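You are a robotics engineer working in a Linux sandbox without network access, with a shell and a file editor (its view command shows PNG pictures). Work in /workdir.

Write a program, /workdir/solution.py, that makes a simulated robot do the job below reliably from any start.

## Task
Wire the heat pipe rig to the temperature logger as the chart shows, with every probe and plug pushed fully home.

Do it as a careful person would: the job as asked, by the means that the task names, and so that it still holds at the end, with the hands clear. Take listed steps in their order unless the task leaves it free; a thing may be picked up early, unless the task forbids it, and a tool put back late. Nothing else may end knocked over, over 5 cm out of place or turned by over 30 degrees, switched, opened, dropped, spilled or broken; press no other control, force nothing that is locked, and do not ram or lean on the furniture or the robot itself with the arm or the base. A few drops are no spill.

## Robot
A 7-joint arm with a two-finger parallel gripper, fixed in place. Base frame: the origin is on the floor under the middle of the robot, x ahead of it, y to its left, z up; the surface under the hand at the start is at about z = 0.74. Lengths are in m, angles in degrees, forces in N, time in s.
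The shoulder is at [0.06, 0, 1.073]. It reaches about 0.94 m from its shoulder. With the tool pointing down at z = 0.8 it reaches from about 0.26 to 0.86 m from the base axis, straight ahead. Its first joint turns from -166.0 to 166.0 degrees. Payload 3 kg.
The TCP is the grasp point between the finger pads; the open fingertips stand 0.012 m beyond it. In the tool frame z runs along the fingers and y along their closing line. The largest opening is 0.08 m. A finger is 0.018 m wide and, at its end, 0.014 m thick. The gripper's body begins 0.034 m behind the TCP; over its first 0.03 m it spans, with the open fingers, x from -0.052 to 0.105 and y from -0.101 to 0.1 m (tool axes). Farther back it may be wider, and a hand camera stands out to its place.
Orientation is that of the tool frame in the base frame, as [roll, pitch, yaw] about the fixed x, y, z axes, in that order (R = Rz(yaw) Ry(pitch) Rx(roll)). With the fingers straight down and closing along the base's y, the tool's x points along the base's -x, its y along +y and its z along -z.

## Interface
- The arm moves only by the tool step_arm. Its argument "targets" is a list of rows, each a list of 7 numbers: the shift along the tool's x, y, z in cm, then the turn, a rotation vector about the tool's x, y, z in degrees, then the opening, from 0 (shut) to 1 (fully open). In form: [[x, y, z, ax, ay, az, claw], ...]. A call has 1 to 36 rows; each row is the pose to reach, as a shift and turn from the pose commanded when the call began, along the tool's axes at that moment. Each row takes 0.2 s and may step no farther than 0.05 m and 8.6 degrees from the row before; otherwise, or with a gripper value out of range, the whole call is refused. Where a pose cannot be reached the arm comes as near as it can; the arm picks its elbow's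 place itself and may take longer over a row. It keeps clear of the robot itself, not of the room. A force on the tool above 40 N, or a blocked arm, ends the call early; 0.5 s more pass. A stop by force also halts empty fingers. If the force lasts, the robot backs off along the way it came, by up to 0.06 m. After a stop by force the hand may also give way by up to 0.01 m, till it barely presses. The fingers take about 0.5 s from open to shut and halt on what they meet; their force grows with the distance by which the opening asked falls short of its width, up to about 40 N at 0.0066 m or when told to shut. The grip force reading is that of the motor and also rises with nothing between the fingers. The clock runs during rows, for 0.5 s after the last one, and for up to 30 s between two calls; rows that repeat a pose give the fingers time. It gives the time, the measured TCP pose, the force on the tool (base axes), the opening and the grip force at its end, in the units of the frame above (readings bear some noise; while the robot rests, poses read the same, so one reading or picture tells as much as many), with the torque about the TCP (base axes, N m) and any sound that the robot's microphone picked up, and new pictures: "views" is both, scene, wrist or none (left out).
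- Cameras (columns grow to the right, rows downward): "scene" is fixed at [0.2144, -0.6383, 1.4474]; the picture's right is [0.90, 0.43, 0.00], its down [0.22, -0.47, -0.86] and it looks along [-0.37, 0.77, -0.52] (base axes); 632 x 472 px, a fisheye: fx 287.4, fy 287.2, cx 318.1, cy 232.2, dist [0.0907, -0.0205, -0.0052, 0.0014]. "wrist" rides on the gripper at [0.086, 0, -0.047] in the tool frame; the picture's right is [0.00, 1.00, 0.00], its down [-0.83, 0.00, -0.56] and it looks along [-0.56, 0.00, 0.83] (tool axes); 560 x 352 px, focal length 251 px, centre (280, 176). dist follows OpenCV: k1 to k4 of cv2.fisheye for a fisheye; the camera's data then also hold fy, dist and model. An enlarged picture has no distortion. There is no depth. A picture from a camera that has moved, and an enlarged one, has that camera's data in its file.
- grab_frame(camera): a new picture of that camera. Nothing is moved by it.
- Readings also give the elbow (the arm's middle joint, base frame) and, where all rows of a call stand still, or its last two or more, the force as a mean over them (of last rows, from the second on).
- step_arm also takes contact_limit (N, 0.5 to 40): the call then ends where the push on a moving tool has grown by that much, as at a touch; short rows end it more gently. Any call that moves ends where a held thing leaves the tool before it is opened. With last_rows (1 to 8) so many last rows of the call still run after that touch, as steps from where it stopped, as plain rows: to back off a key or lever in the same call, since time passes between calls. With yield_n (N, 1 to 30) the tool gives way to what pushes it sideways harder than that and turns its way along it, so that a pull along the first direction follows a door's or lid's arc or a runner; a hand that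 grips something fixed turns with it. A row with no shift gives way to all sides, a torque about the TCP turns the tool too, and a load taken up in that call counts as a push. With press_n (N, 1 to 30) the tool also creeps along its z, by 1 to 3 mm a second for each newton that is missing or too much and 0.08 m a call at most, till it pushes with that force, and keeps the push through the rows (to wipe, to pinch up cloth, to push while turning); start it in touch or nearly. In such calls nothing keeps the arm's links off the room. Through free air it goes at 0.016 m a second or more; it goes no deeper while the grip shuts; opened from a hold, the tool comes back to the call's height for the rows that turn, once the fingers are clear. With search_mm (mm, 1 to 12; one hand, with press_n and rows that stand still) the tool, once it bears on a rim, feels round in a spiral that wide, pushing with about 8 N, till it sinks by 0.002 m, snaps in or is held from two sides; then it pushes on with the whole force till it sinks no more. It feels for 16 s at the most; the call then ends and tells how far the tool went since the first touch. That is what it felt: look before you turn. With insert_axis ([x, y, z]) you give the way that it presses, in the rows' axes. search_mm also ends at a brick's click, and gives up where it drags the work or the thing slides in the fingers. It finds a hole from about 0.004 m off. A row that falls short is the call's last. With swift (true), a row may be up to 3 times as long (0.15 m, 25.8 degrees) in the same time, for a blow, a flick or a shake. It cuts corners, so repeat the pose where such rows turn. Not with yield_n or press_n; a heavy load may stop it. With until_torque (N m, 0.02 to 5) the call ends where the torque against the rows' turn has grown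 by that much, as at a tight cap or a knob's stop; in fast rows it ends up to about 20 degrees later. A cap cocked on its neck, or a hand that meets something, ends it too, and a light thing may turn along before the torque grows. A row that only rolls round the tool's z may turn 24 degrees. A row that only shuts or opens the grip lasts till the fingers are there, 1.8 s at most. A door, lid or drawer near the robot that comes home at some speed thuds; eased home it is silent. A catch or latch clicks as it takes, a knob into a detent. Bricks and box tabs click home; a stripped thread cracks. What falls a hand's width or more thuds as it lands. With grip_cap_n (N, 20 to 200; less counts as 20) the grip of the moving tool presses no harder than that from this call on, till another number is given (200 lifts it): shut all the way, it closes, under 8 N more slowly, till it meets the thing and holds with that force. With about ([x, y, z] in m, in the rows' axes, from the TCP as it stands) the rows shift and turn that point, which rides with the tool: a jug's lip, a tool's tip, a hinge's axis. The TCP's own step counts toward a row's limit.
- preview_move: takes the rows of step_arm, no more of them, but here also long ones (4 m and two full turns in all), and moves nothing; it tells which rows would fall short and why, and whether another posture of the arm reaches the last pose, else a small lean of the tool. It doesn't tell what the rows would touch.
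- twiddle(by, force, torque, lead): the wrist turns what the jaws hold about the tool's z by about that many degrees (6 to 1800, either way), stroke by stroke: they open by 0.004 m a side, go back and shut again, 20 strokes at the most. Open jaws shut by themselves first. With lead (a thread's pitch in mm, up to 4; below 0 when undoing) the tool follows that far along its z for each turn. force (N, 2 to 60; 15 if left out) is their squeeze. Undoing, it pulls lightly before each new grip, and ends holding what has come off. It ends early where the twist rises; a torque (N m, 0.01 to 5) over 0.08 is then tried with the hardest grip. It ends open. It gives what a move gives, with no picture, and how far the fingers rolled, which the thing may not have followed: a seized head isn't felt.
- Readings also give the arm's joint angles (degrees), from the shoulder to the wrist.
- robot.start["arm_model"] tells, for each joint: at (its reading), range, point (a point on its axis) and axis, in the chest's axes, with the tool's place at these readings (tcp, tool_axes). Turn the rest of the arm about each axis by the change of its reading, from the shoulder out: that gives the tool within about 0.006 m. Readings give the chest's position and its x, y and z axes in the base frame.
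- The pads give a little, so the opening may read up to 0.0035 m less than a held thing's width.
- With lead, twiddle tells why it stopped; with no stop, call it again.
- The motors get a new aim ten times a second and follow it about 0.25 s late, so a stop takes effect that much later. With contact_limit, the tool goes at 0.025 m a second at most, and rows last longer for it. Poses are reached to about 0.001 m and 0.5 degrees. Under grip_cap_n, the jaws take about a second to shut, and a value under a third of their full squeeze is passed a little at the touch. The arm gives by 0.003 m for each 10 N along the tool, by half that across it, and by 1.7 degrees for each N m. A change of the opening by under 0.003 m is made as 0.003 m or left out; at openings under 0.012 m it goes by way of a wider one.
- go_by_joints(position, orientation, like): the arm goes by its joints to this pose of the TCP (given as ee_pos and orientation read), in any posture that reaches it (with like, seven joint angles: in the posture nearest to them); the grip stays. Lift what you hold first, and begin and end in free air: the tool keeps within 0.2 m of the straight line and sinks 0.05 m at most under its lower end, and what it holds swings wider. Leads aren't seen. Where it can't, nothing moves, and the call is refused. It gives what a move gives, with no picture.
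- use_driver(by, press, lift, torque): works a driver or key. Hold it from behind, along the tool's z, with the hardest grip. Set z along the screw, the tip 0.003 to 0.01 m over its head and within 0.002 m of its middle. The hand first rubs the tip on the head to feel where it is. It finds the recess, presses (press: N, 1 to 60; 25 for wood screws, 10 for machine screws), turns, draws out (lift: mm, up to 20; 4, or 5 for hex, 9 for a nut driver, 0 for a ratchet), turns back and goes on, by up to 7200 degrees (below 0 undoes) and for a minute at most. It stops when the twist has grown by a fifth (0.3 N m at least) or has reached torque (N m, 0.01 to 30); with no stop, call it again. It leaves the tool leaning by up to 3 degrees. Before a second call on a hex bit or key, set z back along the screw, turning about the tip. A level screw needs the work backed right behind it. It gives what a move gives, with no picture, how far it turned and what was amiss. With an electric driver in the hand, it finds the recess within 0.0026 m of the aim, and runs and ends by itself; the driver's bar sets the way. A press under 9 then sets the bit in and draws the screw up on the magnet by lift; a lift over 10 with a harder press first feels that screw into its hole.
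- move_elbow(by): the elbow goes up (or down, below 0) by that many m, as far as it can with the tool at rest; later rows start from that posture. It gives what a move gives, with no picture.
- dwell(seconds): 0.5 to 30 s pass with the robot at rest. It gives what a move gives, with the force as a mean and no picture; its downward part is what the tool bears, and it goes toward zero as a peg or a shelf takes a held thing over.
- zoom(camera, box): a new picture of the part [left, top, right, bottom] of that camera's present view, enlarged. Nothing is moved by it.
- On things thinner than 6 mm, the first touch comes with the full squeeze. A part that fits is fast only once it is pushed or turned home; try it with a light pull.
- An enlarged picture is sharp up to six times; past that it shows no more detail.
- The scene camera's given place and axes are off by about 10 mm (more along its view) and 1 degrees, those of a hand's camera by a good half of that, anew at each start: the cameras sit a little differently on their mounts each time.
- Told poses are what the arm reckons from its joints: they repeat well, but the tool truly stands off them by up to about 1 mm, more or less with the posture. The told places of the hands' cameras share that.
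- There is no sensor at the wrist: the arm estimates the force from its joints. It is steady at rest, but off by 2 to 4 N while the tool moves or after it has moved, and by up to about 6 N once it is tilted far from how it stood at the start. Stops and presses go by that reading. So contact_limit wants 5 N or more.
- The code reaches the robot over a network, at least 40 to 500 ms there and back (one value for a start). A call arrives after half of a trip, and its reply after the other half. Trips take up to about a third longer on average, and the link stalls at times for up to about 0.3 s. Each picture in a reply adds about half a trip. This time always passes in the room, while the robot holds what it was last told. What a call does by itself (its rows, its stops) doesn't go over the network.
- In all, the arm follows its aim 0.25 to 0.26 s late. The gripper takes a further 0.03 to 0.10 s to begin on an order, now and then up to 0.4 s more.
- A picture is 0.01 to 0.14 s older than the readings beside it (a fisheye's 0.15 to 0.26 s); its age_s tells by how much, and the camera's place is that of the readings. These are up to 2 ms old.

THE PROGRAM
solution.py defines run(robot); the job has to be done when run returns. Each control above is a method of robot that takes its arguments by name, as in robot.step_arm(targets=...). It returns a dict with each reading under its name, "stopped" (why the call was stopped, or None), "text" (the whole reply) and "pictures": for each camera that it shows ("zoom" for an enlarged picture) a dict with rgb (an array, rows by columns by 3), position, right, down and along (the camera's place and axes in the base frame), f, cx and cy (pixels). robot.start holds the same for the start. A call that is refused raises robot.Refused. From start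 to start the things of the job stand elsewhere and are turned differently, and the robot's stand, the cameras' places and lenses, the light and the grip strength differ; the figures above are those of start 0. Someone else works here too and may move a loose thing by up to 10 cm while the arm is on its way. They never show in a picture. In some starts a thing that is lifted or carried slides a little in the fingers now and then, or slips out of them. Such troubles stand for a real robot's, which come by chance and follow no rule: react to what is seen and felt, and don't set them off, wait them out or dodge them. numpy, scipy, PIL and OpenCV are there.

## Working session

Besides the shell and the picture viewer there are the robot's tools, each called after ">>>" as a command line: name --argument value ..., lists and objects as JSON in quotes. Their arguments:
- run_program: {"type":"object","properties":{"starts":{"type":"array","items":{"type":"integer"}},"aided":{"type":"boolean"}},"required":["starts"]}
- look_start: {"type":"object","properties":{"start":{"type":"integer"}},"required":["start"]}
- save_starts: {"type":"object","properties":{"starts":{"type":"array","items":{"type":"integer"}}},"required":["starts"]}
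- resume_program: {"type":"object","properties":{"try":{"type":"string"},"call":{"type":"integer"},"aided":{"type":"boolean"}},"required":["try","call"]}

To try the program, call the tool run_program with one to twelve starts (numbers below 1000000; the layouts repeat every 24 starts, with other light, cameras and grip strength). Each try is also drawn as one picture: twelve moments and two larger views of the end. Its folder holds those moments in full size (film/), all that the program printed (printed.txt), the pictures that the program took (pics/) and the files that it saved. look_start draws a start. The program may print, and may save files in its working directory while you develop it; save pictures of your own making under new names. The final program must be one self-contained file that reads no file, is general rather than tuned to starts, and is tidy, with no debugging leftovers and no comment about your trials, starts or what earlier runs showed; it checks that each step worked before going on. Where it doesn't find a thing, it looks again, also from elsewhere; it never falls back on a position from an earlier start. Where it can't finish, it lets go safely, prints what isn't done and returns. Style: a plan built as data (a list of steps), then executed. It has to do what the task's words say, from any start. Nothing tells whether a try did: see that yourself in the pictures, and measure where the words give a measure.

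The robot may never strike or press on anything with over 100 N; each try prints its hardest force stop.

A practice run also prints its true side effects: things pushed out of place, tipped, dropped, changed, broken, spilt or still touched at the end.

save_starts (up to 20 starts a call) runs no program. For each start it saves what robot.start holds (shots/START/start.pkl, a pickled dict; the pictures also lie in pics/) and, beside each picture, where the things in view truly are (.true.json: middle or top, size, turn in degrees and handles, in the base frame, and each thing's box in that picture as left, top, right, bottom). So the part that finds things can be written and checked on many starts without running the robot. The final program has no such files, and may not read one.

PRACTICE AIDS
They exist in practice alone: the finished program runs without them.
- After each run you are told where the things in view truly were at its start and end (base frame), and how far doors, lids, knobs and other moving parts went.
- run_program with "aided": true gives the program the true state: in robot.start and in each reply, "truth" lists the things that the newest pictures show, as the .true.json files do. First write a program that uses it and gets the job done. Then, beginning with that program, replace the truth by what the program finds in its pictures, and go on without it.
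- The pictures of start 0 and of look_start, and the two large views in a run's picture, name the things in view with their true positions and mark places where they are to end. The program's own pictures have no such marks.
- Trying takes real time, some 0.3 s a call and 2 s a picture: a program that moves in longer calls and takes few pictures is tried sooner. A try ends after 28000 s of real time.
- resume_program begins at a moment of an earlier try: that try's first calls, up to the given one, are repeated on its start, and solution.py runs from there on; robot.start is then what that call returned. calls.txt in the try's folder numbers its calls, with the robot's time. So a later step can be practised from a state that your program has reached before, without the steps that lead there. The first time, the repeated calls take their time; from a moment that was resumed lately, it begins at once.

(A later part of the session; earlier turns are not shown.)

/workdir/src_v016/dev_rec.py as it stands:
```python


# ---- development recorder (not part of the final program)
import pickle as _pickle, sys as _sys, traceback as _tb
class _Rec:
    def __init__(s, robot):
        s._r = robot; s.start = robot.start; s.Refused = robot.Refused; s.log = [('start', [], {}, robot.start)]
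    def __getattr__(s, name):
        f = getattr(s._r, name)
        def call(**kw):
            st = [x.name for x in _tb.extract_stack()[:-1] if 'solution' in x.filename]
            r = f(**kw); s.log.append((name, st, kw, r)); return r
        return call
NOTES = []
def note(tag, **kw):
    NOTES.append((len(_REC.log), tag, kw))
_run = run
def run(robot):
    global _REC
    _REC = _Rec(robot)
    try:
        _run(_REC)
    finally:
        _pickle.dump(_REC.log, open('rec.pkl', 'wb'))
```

>>> resume_program --try "015_start21" --call 180 --aided true

```text
start 21: the program ran to its end; ended at 417 s after 58 calls; force stops 0; side effects: none; picture: runs/018_start21/film.png
truly, at the start (base frame, m): heater lead middle [0.61, 0.192, 0.744]; red plug middle [0.494, 0.408, 0.748], turned 17.0 degrees; red plug middle [0.79, 0.014, 0.748], turned -139.0 degrees; thermocouple lead middle [0.573, 0.276, 0.743]; steel probe middle [0.393, 0.458, 0.748], turned 37.0 degrees; yellow plug middle [0.754, 0.094, 0.748], turned -143.0 degrees; thermocouple lead middle [0.713, 0.232, 0.743]; steel probe middle [0.534, 0.424, 0.748], turned 43.0 degrees; yellow plug middle [0.891, 0.04, 0.748], turned -137.0 degrees; thermocouple lead middle [0.545, 0.18, 0.743]; steel probe middle [0.355, 0.36, 0.748], turned 47.0 degrees; yellow plug middle [0.736, 0.0, 0.748], turned -133.0 degrees; thermocouple lead middle [0.526, 0.09, 0.743]; steel probe middle [0.333, 0.267, 0.748], turned 47.0 degrees; yellow plug middle [0.719, -0.088, 0.748], turned -133.0 degrees
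truly, at the end (base frame, m): heater lead middle [0.549, 0.297, 0.757]; red plug middle [0.491, 0.496, 0.781], turned -42.0 degrees; red plug middle [0.742, 0.247, 0.782], turned -45.0 degrees; thermocouple lead middle [0.549, 0.258, 0.743]; steel probe middle [0.386, 0.403, 0.748], turned 1.0 degrees; yellow plug middle [0.747, 0.11, 0.748], turned -138.0 degrees; thermocouple lead middle [0.54, 0.307, 0.758]; steel probe middle [0.471, 0.531, 0.779], turned 41.0 degrees; yellow plug middle [0.653, 0.12, 0.748], turned -114.0 degrees; thermocouple lead middle [0.579, 0.103, 0.744]; steel probe middle [0.409, 0.285, 0.748], turned 56.0 degrees; yellow plug middle [0.774, -0.021, 0.748], turned -92.0 degrees; thermocouple lead middle [0.526, 0.089, 0.743]; steel probe middle [0.333, 0.267, 0.748], turned 47.0 degrees; yellow plug middle [0.719, -0.088, 0.748], turned -133.0 degrees; wiring chart middle [0.856, 0.464, 0.918], turned -37.0 degrees
   costs [[4, 90, 90, 90], [90, 29, 3, 28], [90, 12, 17, 33], [30, 30, 30, 30]] [86. 25. 21. 21.]
drag yellow plug [-0.28   0.205] [-0.121  0.195] [-0.058  0.131] 0 0.0
Trying again: the fingers missed the cable.
   costs [[3, 90, 90, 90], [90, 3, 33, 28], [90, 23, 12, 34], [30, 30, 30, 30]] [112.  50.  47.  47.]
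drag yellow plug [-0.294 -0.014] [-0.153  0.053] [-0.073  0.192] -20 0.0034
   costs [[90, 3, 90, 90], [3, 90, 32, 28], [20, 90, 12, 32], [30, 30, 30, 30]] [112.  50.  45.  45.]
drag yellow plug [-0.286  0.162] [-0.119  0.2  ] [-0.029  0.2  ] 0 0.0029
HEATER:-0.7/0.38 SUPPLY:-1.0/0.78
```

```bash
cd /workdir && ls && wc -l src/*.py && cat build.sh && cat src/a_base.py
```

```text
__pycache__
build.sh
devlib.py
dv.py
ed.py
exp.py
exp1.py
exp2.py
exp3.py
exp4.py
exp5.py
exp6.py
exp7.py
exp8.py
exp9.py
ins.py
lg.py
mkexp.py
mkheld.py
mont.py
pics
rect.py
rm.py
runs
shots
slides.py
solution.py
src
src_v012
src_v016
start0
sv.py
t1.py
t10.py
t11.py
t12.py
t13.py
t14.py
t15.py
t16.py
t17.py
t18.py
t19.py
t2.py
t20.py
t3.py
t4.py
t5.py
t6.py
t7.py
t8.py
t9.py
tri.py
v
  405 src/a_base.py
  159 src/b_units.py
   67 src/b_zchart.py
  213 src/c_ends.py
   74 src/d_trace.py
   24 src/dev_rec.py
  275 src/e_grips.py
  463 src/f_job.py
 1680 total
#!/bin/sh
cd /workdir; cat src/[a-y]_*.py $@ src/dev_rec.py > solution.py; python -m py_compile solution.py && wc -l solution.py
"""Wires the heat pipe rig to the temperature logger as the chart shows.

Lengths are in metres and angles in degrees. A pose of the hand is (x, y, z, heading, tilt):
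the hand camera faces the heading, and the fingers lean toward it by the tilt.
"""
import itertools
from dataclasses import dataclass, field, replace
from typing import Callable

import cv2
import numpy as np
from scipy.optimize import least_squares, linear_sum_assignment
from scipy.spatial.transform import Rotation

UP = np.array([0.0, 0.0, 1.0])
NOMINAL_TABLE = 0.74

# The hand.
SHOULDER = np.array([0.06, 0.0, 1.073])
CAMERA_IN_TOOL = np.array([0.086, 0.0, -0.047])
CAMERA_LEAN = 34.0
FULL_OPENING = 0.08
RIG_TILT = 5.0
LOGGER_TILT = 23.0              # keeps the hand off the logger
MOST_TILT = 33.0                # keeps the camera off the table
HOVER = 0.085                   # over an end, for a close look
CARRY_HEIGHT = 0.085
PUSHES = (0.008, 0.012)         # aims beyond a socket's bottom; the arm's give makes a force of them
FINGER_CORNER = np.array([-0.009, 0.0, 0.012])      # the tip's foremost edge, in the tool's axes

# The rig and the logger.
SOCKET_HEIGHT = 0.042
LABEL_HEIGHT = 0.064            # of the logger's coloured labels
LOGGER_PITCH = 0.05
RIG_PITCH = 0.055
PIN_SPACING = 0.011
TABLE_DEPTH = 0.35              # in front of the units

# The leads.
BODY_LENGTH = 0.03
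BODY_HEIGHT = 0.016
ROUNDING = 0.0018               # of the body's edges
BOOT_LENGTH = 0.01
BOOT_WIDTH = 0.008
CABLE_LENGTH = 0.475            # from boot to boot
LEASH = 0.4                     # how far an end is taken from the seated one of its lead
LEAST_SCORE = 0.58              # of a match that counts as an end
NO_CABLE = 90.0                 # the cost of a trace that finds no way
UNSEEN = 30.0                   # the cost of a partner that is not in view
SURE = 15.0                     # the lead in cost that makes a pairing of two ends sure


class Trouble(Exception):
    """A step did not work as it should."""


class Covered(Trouble):
    """A cable lies over the end that was to be taken."""


def direction(heading):
    a = np.radians(heading)
    return np.stack([np.cos(a), np.sin(a), np.zeros_like(a)], -1)


def bearing(vector):
    return float(np.degrees(np.arctan2(vector[1], vector[0])))


def wrap(angle):
    return (angle + 180.0) % 360.0 - 180.0


def ramp(value, low, high):
    return np.clip((value - low) / (high - low), 0.0, 1.0)


def grid(*axes):
    """All combinations of the given values, one to a row."""
    return np.stack(np.meshgrid(*axes, indexing="ij"), -1).reshape(-1, len(axes))


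def span(half, step):
    count = int(round(half / step))
    return np.arange(-count, count + 1) * step


def blur(image, sigma):
    return cv2.GaussianBlur(image, (0, 0), sigma)


def sample(image, pixels, outside=0.0):
    """The image's values at an array of (column, row) places."""
    flat = np.asarray(pixels, np.float32).reshape(-1, 2)
    padded = np.pad(flat, ((0, -len(flat) % 1024), (0, 0))).reshape(-1, 1024, 2)
    values = cv2.remap(image, padded, None, cv2.INTER_LINEAR, borderValue=(outside,) * 4)
    values = values.reshape((-1,) + image.shape[2:])[:len(flat)]
    return values.reshape(pixels.shape[:-1] + image.shape[2:])


def tool_axes(heading, tilt):
    turn = Rotation.from_euler("ZY", [heading, -tilt], degrees=True)
    return turn.as_matrix() @ np.diag([-1.0, 1.0, -1.0])


def pose(position, heading, tilt):
    return np.array([*position, heading, tilt], float)


def raised(goal, height):
    return pose(goal[:3] + height * UP, *goal[3:])


def camera_pose(target, heading, lean, distance):
    """The pose whose camera looks at the target from that far, leaning so much from plumb."""
    tilt = lean - CAMERA_LEAN
    sight = direction(heading) * np.sin(np.radians(lean)) - UP * np.cos(np.radians(lean))
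    return pose(target - distance * sight - tool_axes(heading, tilt) @ CAMERA_IN_TOOL, heading, tilt)


def spare_reach(goal):
    """How much farther the arm could stretch at this pose."""
    along = tool_axes(*goal[3:])[:, 2]
    flange = goal[:3] - 0.21 * along - SHOULDER
    axial = flange @ along
    return 0.719 - np.hypot(axial, np.linalg.norm(flange - axial * along) - 0.088)


def wrist_turn(goal):
    """The hand's heading against the arm's, counted from the middle of the wrist's range."""
    return wrap(goal[3] - bearing(goal[:2] - SHOULDER[:2]) - 45)


def wrist_allows(goal):
    return abs(wrist_turn(goal)) < 145


# ---------------------------------------------------------------- pictures

class View:
    """A white-balanced picture and its pinhole camera."""

    def __init__(self, rgb, position, axes, focal, centre):
        self.rgb, self.position, self.axes = rgb, position, axes
        self.focal, self.centre = focal, np.asarray(centre, float)

    def remounted(self, mount):
        """The view with its camera shifted and turned, along and about its own axes."""
        return View(self.rgb, self.position + self.axes @ mount[:3],
                    self.axes @ Rotation.from_rotvec(mount[3:]).as_matrix(), self.focal, self.centre)

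    def project(self, points):
        local = (points - self.position) @ self.axes
        return local[..., :2] / np.maximum(local[..., 2:], 1e-4) * self.focal + self.centre

    def on_level(self, pixels, height):
        """Where the rays through these pixels meet the level plane at that height."""
        flat = (np.asarray(pixels, float) - self.centre) / self.focal
        rays = flat @ self.axes[:, :2].T + self.axes[:, 2]
        return self.position + rays * (height - self.position[2]) / np.minimum(rays[..., 2:], -1e-3)

    def shows(self, points, margin=1):
        pixels = self.project(points)
        return np.all((pixels >= margin) & (pixels < np.array(self.rgb.shape[1::-1]) - margin - 1), -1)

    def paste(self, piece):
        """Lays in another view from the same place, matching its brightness."""
        def lens(view):
            return np.array([[view.focal, 0, view.centre[0]], [0, view.focal, view.centre[1]], [0, 0, 1]])
        warp = lens(self) @ self.axes.T @ piece.axes @ np.linalg.inv(lens(piece))
        size = self.rgb.shape[1::-1]
        rgb = cv2.warpPerspective(piece.rgb, warp, size, flags=cv2.INTER_CUBIC, borderMode=cv2.BORDER_REPLICATE)
        covered = cv2.warpPerspective(np.ones(piece.rgb.shape[:2], np.uint8), warp, size, flags=cv2.INTER_NEAREST) > 0
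        gain = np.median((grey(self.rgb[covered]) + 1) / (grey(rgb[covered]) + 1))
        self.rgb[covered] = np.maximum(rgb[covered] * gain, 0)

    def scale_at(self, point):
        """Pixels to the metre at that point."""
        return self.focal / ((point - self.position) @ self.axes[:, 2])


def grey(rgb):
    return rgb.mean(-1)


def yellowness(rgb):
    r, g, b = np.moveaxis(rgb, -1, 0)
    return ramp((g - b) / (g + 8), 0.18, 0.42) * ramp(g / (r + 4), 0.5, 0.65) * ramp(r, 25, 45)


def redness(rgb):
    r, g, b = np.moveaxis(rgb, -1, 0)
    return ramp((r - np.maximum(g, b)) / (r + 8), 0.3, 0.6) * ramp(r, 25, 45)


def vividness(rgb):
    """Whether the colour is the strong yellow or red of a lead, and no mere brown."""
    r, _, b = np.moveaxis(rgb, -1, 0)
    return ramp((r - b - 12) / (np.maximum(r, 0) + 8), 0.3, 0.45)


def white_balance(pixels):
    """The gains that make the commonest pale colour among these pixels grey."""
    pixels = pixels.reshape(-1, 3).astype(np.float32)
    pale = pixels[(pixels.min(1) > 0.55 * pixels.max(1)) & (pixels.min(1) > 30) & (pixels.max(1) < 250)]
    if len(pale) < 100:
        return np.ones(3, np.float32)
    return 1 / np.median(pale / pale.mean(1, keepdims=True), 0)


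def blobs(mask, least=1):
    """The centres of a mask's patches, the largest first."""
    _, _, stats, centres = cv2.connectedComponentsWithStats(mask.astype(np.uint8))
    areas = stats[1:, cv2.CC_STAT_AREA]
    order = np.argsort(-areas)
    return centres[1:][order[areas[order] >= least]]


class Camera:
    """The hand camera, with what is known of its mount and its colour cast."""

    def __init__(self, robot):
        self.robot = robot
        self.lens = (robot.start["pictures"] or robot.grab_frame(camera="wrist")["pictures"])["wrist"]
        self.mount = np.zeros(6)
        self.gains = None

    def learn_colour_cast(self, view, grey_points):
        self.gains = self.last_gains * white_balance(sample(view.rgb, view.project(grey_points)))

    def view(self, picture):
        gains = self.last_gains = white_balance(picture["rgb"]) if self.gains is None else self.gains
        axes = np.stack([picture["right"], picture["down"], picture["along"]], 1)
        centre = (picture["cx"] - 0.5, picture["cy"] - 0.5)
        told = View(picture["rgb"].astype(np.float32) * gains, np.array(picture["position"], float),
                    Rotation.from_matrix(axes).as_matrix(), picture["f"], centre)
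        return told.remounted(self.mount)

    def look(self):
        return self.view(self.robot.grab_frame(camera="wrist")["pictures"]["wrist"])

    def zoom(self, box):
        box = [int(round(edge)) for edge in box]
        return self.view(self.robot.zoom(camera="wrist", box=box)["pictures"]["zoom"])

    def panorama(self, rows, times=3):
        """The present view, enlarged piece by piece over these rows of pieces."""
        whole = self.look()
        height, width = whole.rgb.shape[:2]
        rgb = cv2.resize(whole.rgb, None, fx=times, fy=times, interpolation=cv2.INTER_CUBIC)
        large = View(rgb, whole.position, whole.axes, whole.focal * times, (whole.centre + 0.5) * times - 0.5)
        for row, column in itertools.product(rows, range(times)):
            piece = self.zoom(np.array([column, row, column + 1, row + 1]) * [width, height, width, height] / times)
            large.paste(piece)
        return large

    def look_at(self, arm, points):
        """The most enlarged picture that holds all these points."""
        lens = self.lens
        size = np.array(lens["rgb"].shape[1::-1], float)
        local = ((points - arm.position) @ arm.axes - CAMERA_IN_TOOL) @ camera_axes_in_tool()
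        local = (local - self.mount[:3]) @ Rotation.from_rotvec(self.mount[3:]).as_matrix()
        pixels = local[:, :2] / np.maximum(local[:, 2:], 1e-3) * lens["f"] + [lens["cx"], lens["cy"]]
        low, high = pixels.min(0), pixels.max(0)
        extent = size * np.clip(np.max((high - low) / size), 1 / 6, 1)
        corner = np.clip((low + high - extent) / 2, 0, size - extent)
        return self.zoom([*corner, *(corner + extent)])


def camera_axes_in_tool():
    s, c = np.sin(np.radians(CAMERA_LEAN)), np.cos(np.radians(CAMERA_LEAN))
    return np.array([[0, 1, 0], [-c, 0, -s], [-s, 0, c]]).T


# ---------------------------------------------------------------- the arm

class Arm:
    """Moves the hand through poses, keeping track of what it was last told."""

    def __init__(self, robot):
        self.robot = robot
        self.reading = robot.start
        self.heard_snap = False
        self.opening = min(FULL_OPENING, robot.start["grip_width"])
        self.take_reading_as_aim()

    @property
    def position(self):
        return np.array(self.reading["ee_pos"], float)

    @property
    def axes(self):
        return Rotation.from_euler("xyz", self.reading["orientation"], degrees=True).as_matrix()

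    @property
    def width(self):
        return self.reading["grip_width"]

    def push_along(self, way):
        return -float(np.dot(self.reading["contact_force"], way))

    def step(self, rows, **options):
        self.reading = self.robot.step_arm(targets=rows, views="none", **options)
        self.heard_snap |= "snap" in str(self.reading.get("heard"))

    def take_reading_as_aim(self):
        self.aim_position, self.aim_axes = self.position, self.axes
        heading = bearing(self.aim_axes[:, 1]) - 90
        tilt = np.degrees(np.arctan2(self.aim_axes[:, 2] @ direction(heading), -self.aim_axes[2, 2]))
        self.aim = pose(self.position, heading, tilt)

    @staticmethod
    def unwound(goal):
        """The pose with its heading written the way round that the wrist can turn."""
        return pose(goal[:3], bearing(goal[:2] - SHOULDER[:2]) + 45 + wrist_turn(goal), goal[4])

    def go(self, *goals, speed=0.22, opening=None, **options):
        """Goes through the poses on straight lines. Tells whether it got there unstopped."""
        if opening is not None:
            self.opening = opening
        path, last = [], self.unwound(self.aim)
        for goal in map(self.unwound, goals):
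            rows = max(np.linalg.norm(goal[:3] - last[:3]) / (0.2 * speed), np.linalg.norm(goal[3:] - last[3:]) / 8)
            path += list(np.linspace(last, goal, int(rows) + 2)[1:])
            last = goal
        path.append(last)
        while path:
            turns = np.abs(np.array(path)[:36, 3] - path[0][3])
            count = len(turns) if turns.max() < 150 else int(np.argmax(turns >= 150))
            if not self.send(path[:count], options):
                return False
            path = path[count:]
        return True

    def send(self, path, options):
        rows = []
        for step in path:
            shift = (step[:3] - self.aim_position) @ self.aim_axes * 100
            turn = Rotation.from_matrix(self.aim_axes.T @ tool_axes(*step[3:])).as_rotvec(degrees=True)
            rows.append([*shift.tolist(), *turn.tolist(), self.opening / FULL_OPENING])
        self.step(rows, **options)
        self.aim, self.aim_position, self.aim_axes = path[-1], path[-1][:3], tool_axes(*path[-1][3:])
        miss = np.linalg.norm(self.position - self.aim_position)
        twist = np.degrees(Rotation.from_matrix(self.axes.T @ self.aim_axes).magnitude())
        unloaded = np.linalg.norm(self.reading["contact_force"]) < 8
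        if self.reading["stopped"] or "out of reach" in self.reading["text"] or unloaded and (miss > 0.0018 or twist > 1.2):
            self.take_reading_as_aim()
        return not self.reading["stopped"] and miss < 0.015

    def shifted(self, shift):
        return pose(self.aim[:3] + shift, *self.aim[3:])

    def at_height(self, z):
        return self.shifted(UP * (z - self.aim[2]))

    def move(self, *goals, **options):
        if not self.go(*goals, **options):
            raise Trouble(f"the arm was held up ({self.reading['stopped'] or 'out of reach'})")

    def travel(self, goal, clear_height, **options):
        """With empty fingers: rises to the height, crosses over and comes down on the goal."""
        over = pose([*goal[:2], max(goal[2], clear_height)], *goal[3:])
        rise = [self.at_height(clear_height)] if self.aim[2] < clear_height else []
        if not self.go(*rise, over, goal, **options):
            if not self.reading["stopped"]:
                self.unwind(over)
            self.move(over, goal)

    def grip(self, opening):
        self.opening = opening
        self.send([self.aim] * 3, {})

    def press(self, way, **options):
        """Pushes along a direction by force control, from where the hand stands."""
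        rows = [[0.0] * 6 + [self.opening / FULL_OPENING]] * 10
        self.step(rows, insert_axis=(way @ self.aim_axes).tolist(), **options)
        self.take_reading_as_aim()

    def raise_elbow(self):
        """Undoes the elbow's sideways drift, with the hand at rest."""
        if abs(self.reading["joint angles"][2]) > 20:
            try:
                self.reading = self.robot.move_elbow(by=0.3)
            except self.robot.Refused:
                pass

    def unwind(self, goal):
        """Goes through free air to the goal, in a posture with no joint twisted aside."""
        facing = bearing(goal[:2] - SHOULDER[:2])
        _, shoulder, _, elbow, _, _, _ = self.reading["joint angles"]
        shoulder = shoulder if abs(self.reading["joint angles"][2]) < 45 else 0.0
        like = [facing, shoulder, 0.0, elbow, 0.0, 180 - elbow - shoulder - goal[4], facing - self.unwound(goal)[3]]
        orientation = Rotation.from_matrix(tool_axes(*goal[3:])).as_euler("xyz", degrees=True)
        try:
            self.reading = self.robot.go_by_joints(position=goal[:3].tolist(), orientation=orientation.tolist(),
                                                   like=[float(angle) for angle in like])
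            self.take_reading_as_aim()
        except self.robot.Refused:
            pass

    def straighten(self):
        """High in free air: leaves a twisted posture."""
        joints = self.reading["joint angles"]
        if abs(joints[2]) > 20 or abs(joints[4]) > 60:
            self.unwind(self.aim)
```

```bash
cd /workdir && cat src/c_ends.py
```

```text
# ---------------------------------------------------------------- probes and plugs

@dataclass(frozen=True)
class Kind:
    """A kind of end: a box with pins in front and a black boot behind, where the cable leaves."""
    name: str
    width: float
    pin: float
    pin_places: tuple
    body_colour: str
    cable_colour: str


PROBE = Kind("steel probe", 0.016, 0.014, (0.0,), "steel", "yellow")
YELLOW_PLUG = Kind("yellow plug", 0.024, 0.014, (-PIN_SPACING / 2, PIN_SPACING / 2), "yellow", "yellow")
RED_PLUG = Kind("red plug", 0.016, 0.010, (0.0,), "red", "red")
CABLE = Kind("cable", 0.004, 0.0, (), "", "")       # a piece of it, to drag an end by

CORNERS = grid([-1, 1], [-1, 1], [-1, 1])
EDGES = np.array([pair for pair in itertools.combinations(range(8), 2)
                  if np.sum(CORNERS[pair[0]] != CORNERS[pair[1]]) == 1])
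EDGE_FACES = CORNERS[EDGES].mean(1)


def lying(kind, centre, heading):
    return End(kind, np.r_[centre, heading, 0.0, 0.0])


def body_axes(angles):
    """Ahead, left and up, as columns, for (heading, pitch, roll); pitch lifts the pins."""
    return Rotation.from_euler("ZYX", np.asarray(angles) * [1, -1, 1], degrees=True).as_matrix()


@dataclass(frozen=True, eq=False)
class End:
    """A probe or plug as seen. Its state is its body's (x, y, z, heading, pitch, roll)."""
    kind: Kind
    state: np.ndarray
    score: float = 0.0

    @property
    def centre(self):
        return self.state[:3]

    @property
    def heading(self):
        return self.state[3]

    @property
    def boot(self):
        return self.points([-BODY_LENGTH / 2 - BOOT_LENGTH, 0, 0])

    @property
    def bed(self):
        """Points of the table that it takes up, with a margin."""
        return self.points(grid(np.linspace(-0.025, 0.03, 12), np.linspace(-1, 1, 7) * (self.kind.width / 2 + 0.004), [0]))

    def points(self, model):
        return self.centre + np.asarray(model) @ body_axes(self.state[3:]).T

    def overlaps(self, other):
        """Whether the two would have their bodies or their boots in one place."""
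        boot = [-(BODY_LENGTH + BOOT_LENGTH) / 2, 0, 0]
        core = self.points(grid(span(0.012, 0.004), span(self.kind.width / 2 - 0.003, 0.002), [0]))
        return np.linalg.norm(self.points(boot) - other.points(boot)) < 0.007 or other.covers(core).mean() > 0.2

    def covers(self, points, beyond=0.0, beside=0.0):
        """Which points lie, seen from above, on the body or within these margins of it."""
        ahead, aside, _ = np.abs((points - self.centre) @ body_axes([self.heading, 0, 0])).T
        return (ahead < BODY_LENGTH / 2 + beyond) & (aside < self.kind.width / 2 + beside)

    def lies_as(self, other):
        return np.linalg.norm((self.centre - other.centre)[:2]) < 0.008 and abs(wrap(self.heading - other.heading)) < 15

    def surroundings(self, margin):
        return self.centre + CORNERS * [margin, margin, BODY_HEIGHT]


class Sight:
    """What a view shows of leads: their colours and their edges."""

    def __init__(self, view, spot, least_colour=0.75):
        self.view = view
        self.least_colour = least_colour    # the share of a body that has to show its colour; glare bleaches it
        self.millimetre = view.scale_at(spot) / 1000
        rgb = blur(view.rgb, max(0.6, 0.25 * self.millimetre))
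        bright = rgb.max(-1)
        r, g, b = np.moveaxis(rgb, -1, 0)
        warm = ramp((r - b) / (r + 8), 0.17, 0.4) * ramp(r, 25, 45)
        yellow = warm * ramp((g - b) / np.maximum(r - b, 1), 0.3, 0.55)
        black = ramp(bright / np.percentile(bright[::4, ::4], 70), 0.5, 0.25)
        self.colours = {"yellow": yellow, "red": warm - yellow, "black": black, "steel": 1 - warm}
        light = np.log(np.maximum(rgb, 0) + 25)
        dx, dy = (cv2.Sobel(light, -1, *order, scale=self.millimetre / 8) for order in ((1, 0), (0, 1)))
        tensor = np.stack([(dx * dx).mean(-1), 2 * (dx * dy).mean(-1), (dy * dy).mean(-1)], -1)
        self.edges = tensor / (tensor[..., :1] + tensor[..., 2:] + 0.09 ** 2)
        self.colourless_edges = self.edges * self.shrunk(self.colours["steel"], 2)[..., None]

    def shrunk(self, image, millimetres):
        return cv2.erode(image, np.ones((int(millimetres * self.millimetre) | 1,) * 2, np.uint8))

    def peaks(self, image, where):
        """The pixels where the image is higher than all around, the highest first."""
        found = where & (image == -self.shrunk(-image, 9))
        return np.argwhere(found)[np.argsort(-image[found]), ::-1]

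    def pixels(self, states, model):
        """Where the model's points show, for a body in each of these states."""
        flat = np.reshape(model, (-1, 3)) if np.ndim(model) < 4 else np.reshape(model, (len(states), -1, 3))
        points = states[:, None, :3] + flat @ body_axes(states[:, 3:]).transpose(0, 2, 1)
        return self.view.project(points).reshape((len(states),) + np.shape(model)[-3:-1] + (2,))

    def share(self, colour, states, model):
        return sample(self.colours[colour], self.pixels(states, model))

    def sharpness(self, edges, states, lines):
        """How clear an edge runs along each of the model's lines."""
        ends = self.pixels(states, lines)
        run = ends[:, :, 1:] - ends[:, :, :1]
        x, y = np.moveaxis(run[:, :, 0] / (np.linalg.norm(run, axis=-1) + 1e-6), -1, 0)
        tensor = sample(edges, ends[:, :, :1] + run * np.linspace(0.05, 0.95, 7)[:, None]).mean(2)
        return tensor[..., 0] * y * y - tensor[..., 1] * x * y + tensor[..., 2] * x * x

    def outline(self, kind, states):
        """The lines of the rounded body's twelve edges as seen, and how many faces show at each."""
        core = np.array([BODY_LENGTH, kind.width, BODY_HEIGHT]) / 2 - ROUNDING
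        eye = np.einsum("ni,nij->nj", self.view.position - states[:, :3], body_axes(states[:, 3:]))
        faces_seen = np.sum(eye[:, None] * EDGE_FACES > core + ROUNDING, -1)
        grazing = np.cross(eye[:, None] - EDGE_FACES * core, EDGE_FACES == 0)
        grazing *= np.sign(np.sum(grazing * EDGE_FACES, -1, keepdims=True))
        outward = np.where(faces_seen[..., None] == 1, grazing, EDGE_FACES)
        outward = outward / (np.linalg.norm(outward, axis=-1, keepdims=True) + 1e-9)
        return (CORNERS * core)[EDGES] + ROUNDING * outward[:, :, None], faces_seen

    def score(self, kind, states):
        """How well an end of this kind in each of these states matches the picture, from 0 to 1."""
        lines, faces_seen = self.outline(kind, states)
        if kind is PROBE:       # its sides mirror the table, so the rim of its top face counts most
            edges, weights = self.colourless_edges, np.where(EDGE_FACES[:, 2] > 0, 1, 0.25) * (faces_seen > 0)
        else:
            edges, weights = self.edges, np.choose(faces_seen, [0, 1, 0.15])
        weights = weights * np.where(EDGE_FACES[:, 0] == 0, 1.5, np.where(EDGE_FACES[:, 2] == 0, 0.4, 1))
        outline = np.sum(self.sharpness(edges, states, lines) * weights, 1) / weights.sum(1)
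        front, rear = BODY_LENGTH / 2, -BODY_LENGTH / 2
        pins = self.sharpness(edges, states, [[[front + kind.pin * part, place + side, 0] for part in (0.5, 0.87)]
                                              for place in kind.pin_places for side in (-0.0012, 0.0012)])
        boot = self.share("black", states, grid(rear - np.array([0.003, 0.005, 0.007]), span(0.0015, 0.0015), [0.001]))
        cable = self.share(kind.cable_colour, states,
                           grid(rear - BOOT_LENGTH - np.array([0.003, 0.006]), span(0.001, 0.001), [0]))
        body = self.share(kind.body_colour, states,
                          grid(span(0.012, 0.004), np.linspace(-0.4, 0.4, 4) * kind.width, [0.003]))
        shape = 0.45 * outline + 0.15 * pins.mean(1) + 0.25 * boot.mean(1) + 0.15 * cable.max(1)
        return shape * ramp(body.mean(1), 0, self.least_colour)

    def marks_on(self, end):
        top = grid(span(0.01, 0.001), span(end.kind.width / 2 - 0.004, 0.001), [BODY_HEIGHT / 2]).reshape(21, -1, 3)
        pixels = self.view.project(end.points(top))
        rgb = sample(blur(self.view.rgb, 0.4 * self.millimetre), pixels)
        foreign = vividness(rgb) * (sample(self.colours[end.kind.body_colour], pixels) < 0.3)
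        light = np.log(rgb[..., :2].mean(-1) + 25)
        lines = np.abs(cv2.Laplacian(light, -1))[1:-1, 1:-1]
        return foreign.mean(), np.mean(lines > 0.03), np.mean(lines > 0.06)

    def shows_cable_on(self, end):
        """Whether a cable lies on the end's top: by its colour, or by its rims where both are yellow."""
        marks = self.marks_on(end)
        return marks[0] > 0.04 or end.kind is YELLOW_PLUG and marks[2] > 0.1

    def fit(self, kind, state, *stages):
        """The best match near a state; a stage maps indices of the state to the offsets to try."""
        stages = [[stage.get(i, [0.0]) for i in range(6)] for stage in stages]
        return End(kind, *best_fit(lambda states: self.score(kind, states), state, stages))

    def refit(self, end):
        """The end, found anew near its place; it may lie aslant on something."""
        fits = []
        for rise in (0.0, 0.003, 0.008, 0.016):
            centre = end.centre + rise * UP
            if rise > 0.004:
                centre = end.centre + (self.view.position - end.centre) * rise / (self.view.position - end.centre)[2]
            fit = self.fit(end.kind, [*centre, *end.state[3:]],
                           {0: span(0.007, 0.001), 1: span(0.007, 0.001), 3: span(6, 3)},
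                           {0: span(0.001, 0.0005), 1: span(0.001, 0.0005), 3: span(3, 1), 4: span(15 * (rise > 0), 5)})
            fits.append((fit.score - 0.03 * (rise > 0) - 3 * rise, fit))
        return max(fits, key=lambda fit: fit[0])[1]

    def lying_ends(self, height, allowed):
        """The ends that lie on allowed places with their axes at that height, the surest first."""
        by_cable = -self.shrunk(-blur(vividness(self.view.rgb), self.millimetre), 28) > 0.6
        dark = -blur(np.log(np.maximum(self.view.rgb.max(-1), 0) + 15), 1.5 * self.millimetre)
        speck = dark + self.shrunk(-self.shrunk(dark, 14), 14)
        boots = self.peaks(speck, (speck > 0.25) & (self.colours["black"] > 0.3) & by_cable)
        seeds = [(kind, boots, (BODY_LENGTH + BOOT_LENGTH) / 2) for kind in (PROBE, YELLOW_PLUG, RED_PLUG)]
        for kind in (YELLOW_PLUG, RED_PLUG):
            patch = blur(self.colours[kind.body_colour], 5 * self.millimetre)
            seeds.append((kind, self.peaks(patch, patch > 0.7), 0.0))
        found, headings = [], np.arange(0, 360, 5.0)
        for kind, pixels, offset in seeds:
            spots = self.view.on_level(pixels, height)
            for spot in spots[allowed(spots)][:40]:
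                states = np.c_[spot + offset * direction(headings), headings, np.zeros((len(headings), 2))]
                scores = self.score(kind, states)
                if scores.max() > 0.2:
                    found.append(self.fit(kind, states[np.argmax(scores)],
                                          {0: span(0.004, 0.001), 1: span(0.004, 0.001), 3: span(12, 3)},
                                          {0: span(0.001, 0.0005), 1: span(0.001, 0.0005), 3: span(3, 1)}))
        kept = []
        for end in sorted(found, key=lambda end: -end.score - 0.1 * (end.kind is not PROBE)):
            if end.score > LEAST_SCORE and allowed(end.centre) and not any(map(end.overlaps, kept)):
                kept.append(end)
        return kept
```

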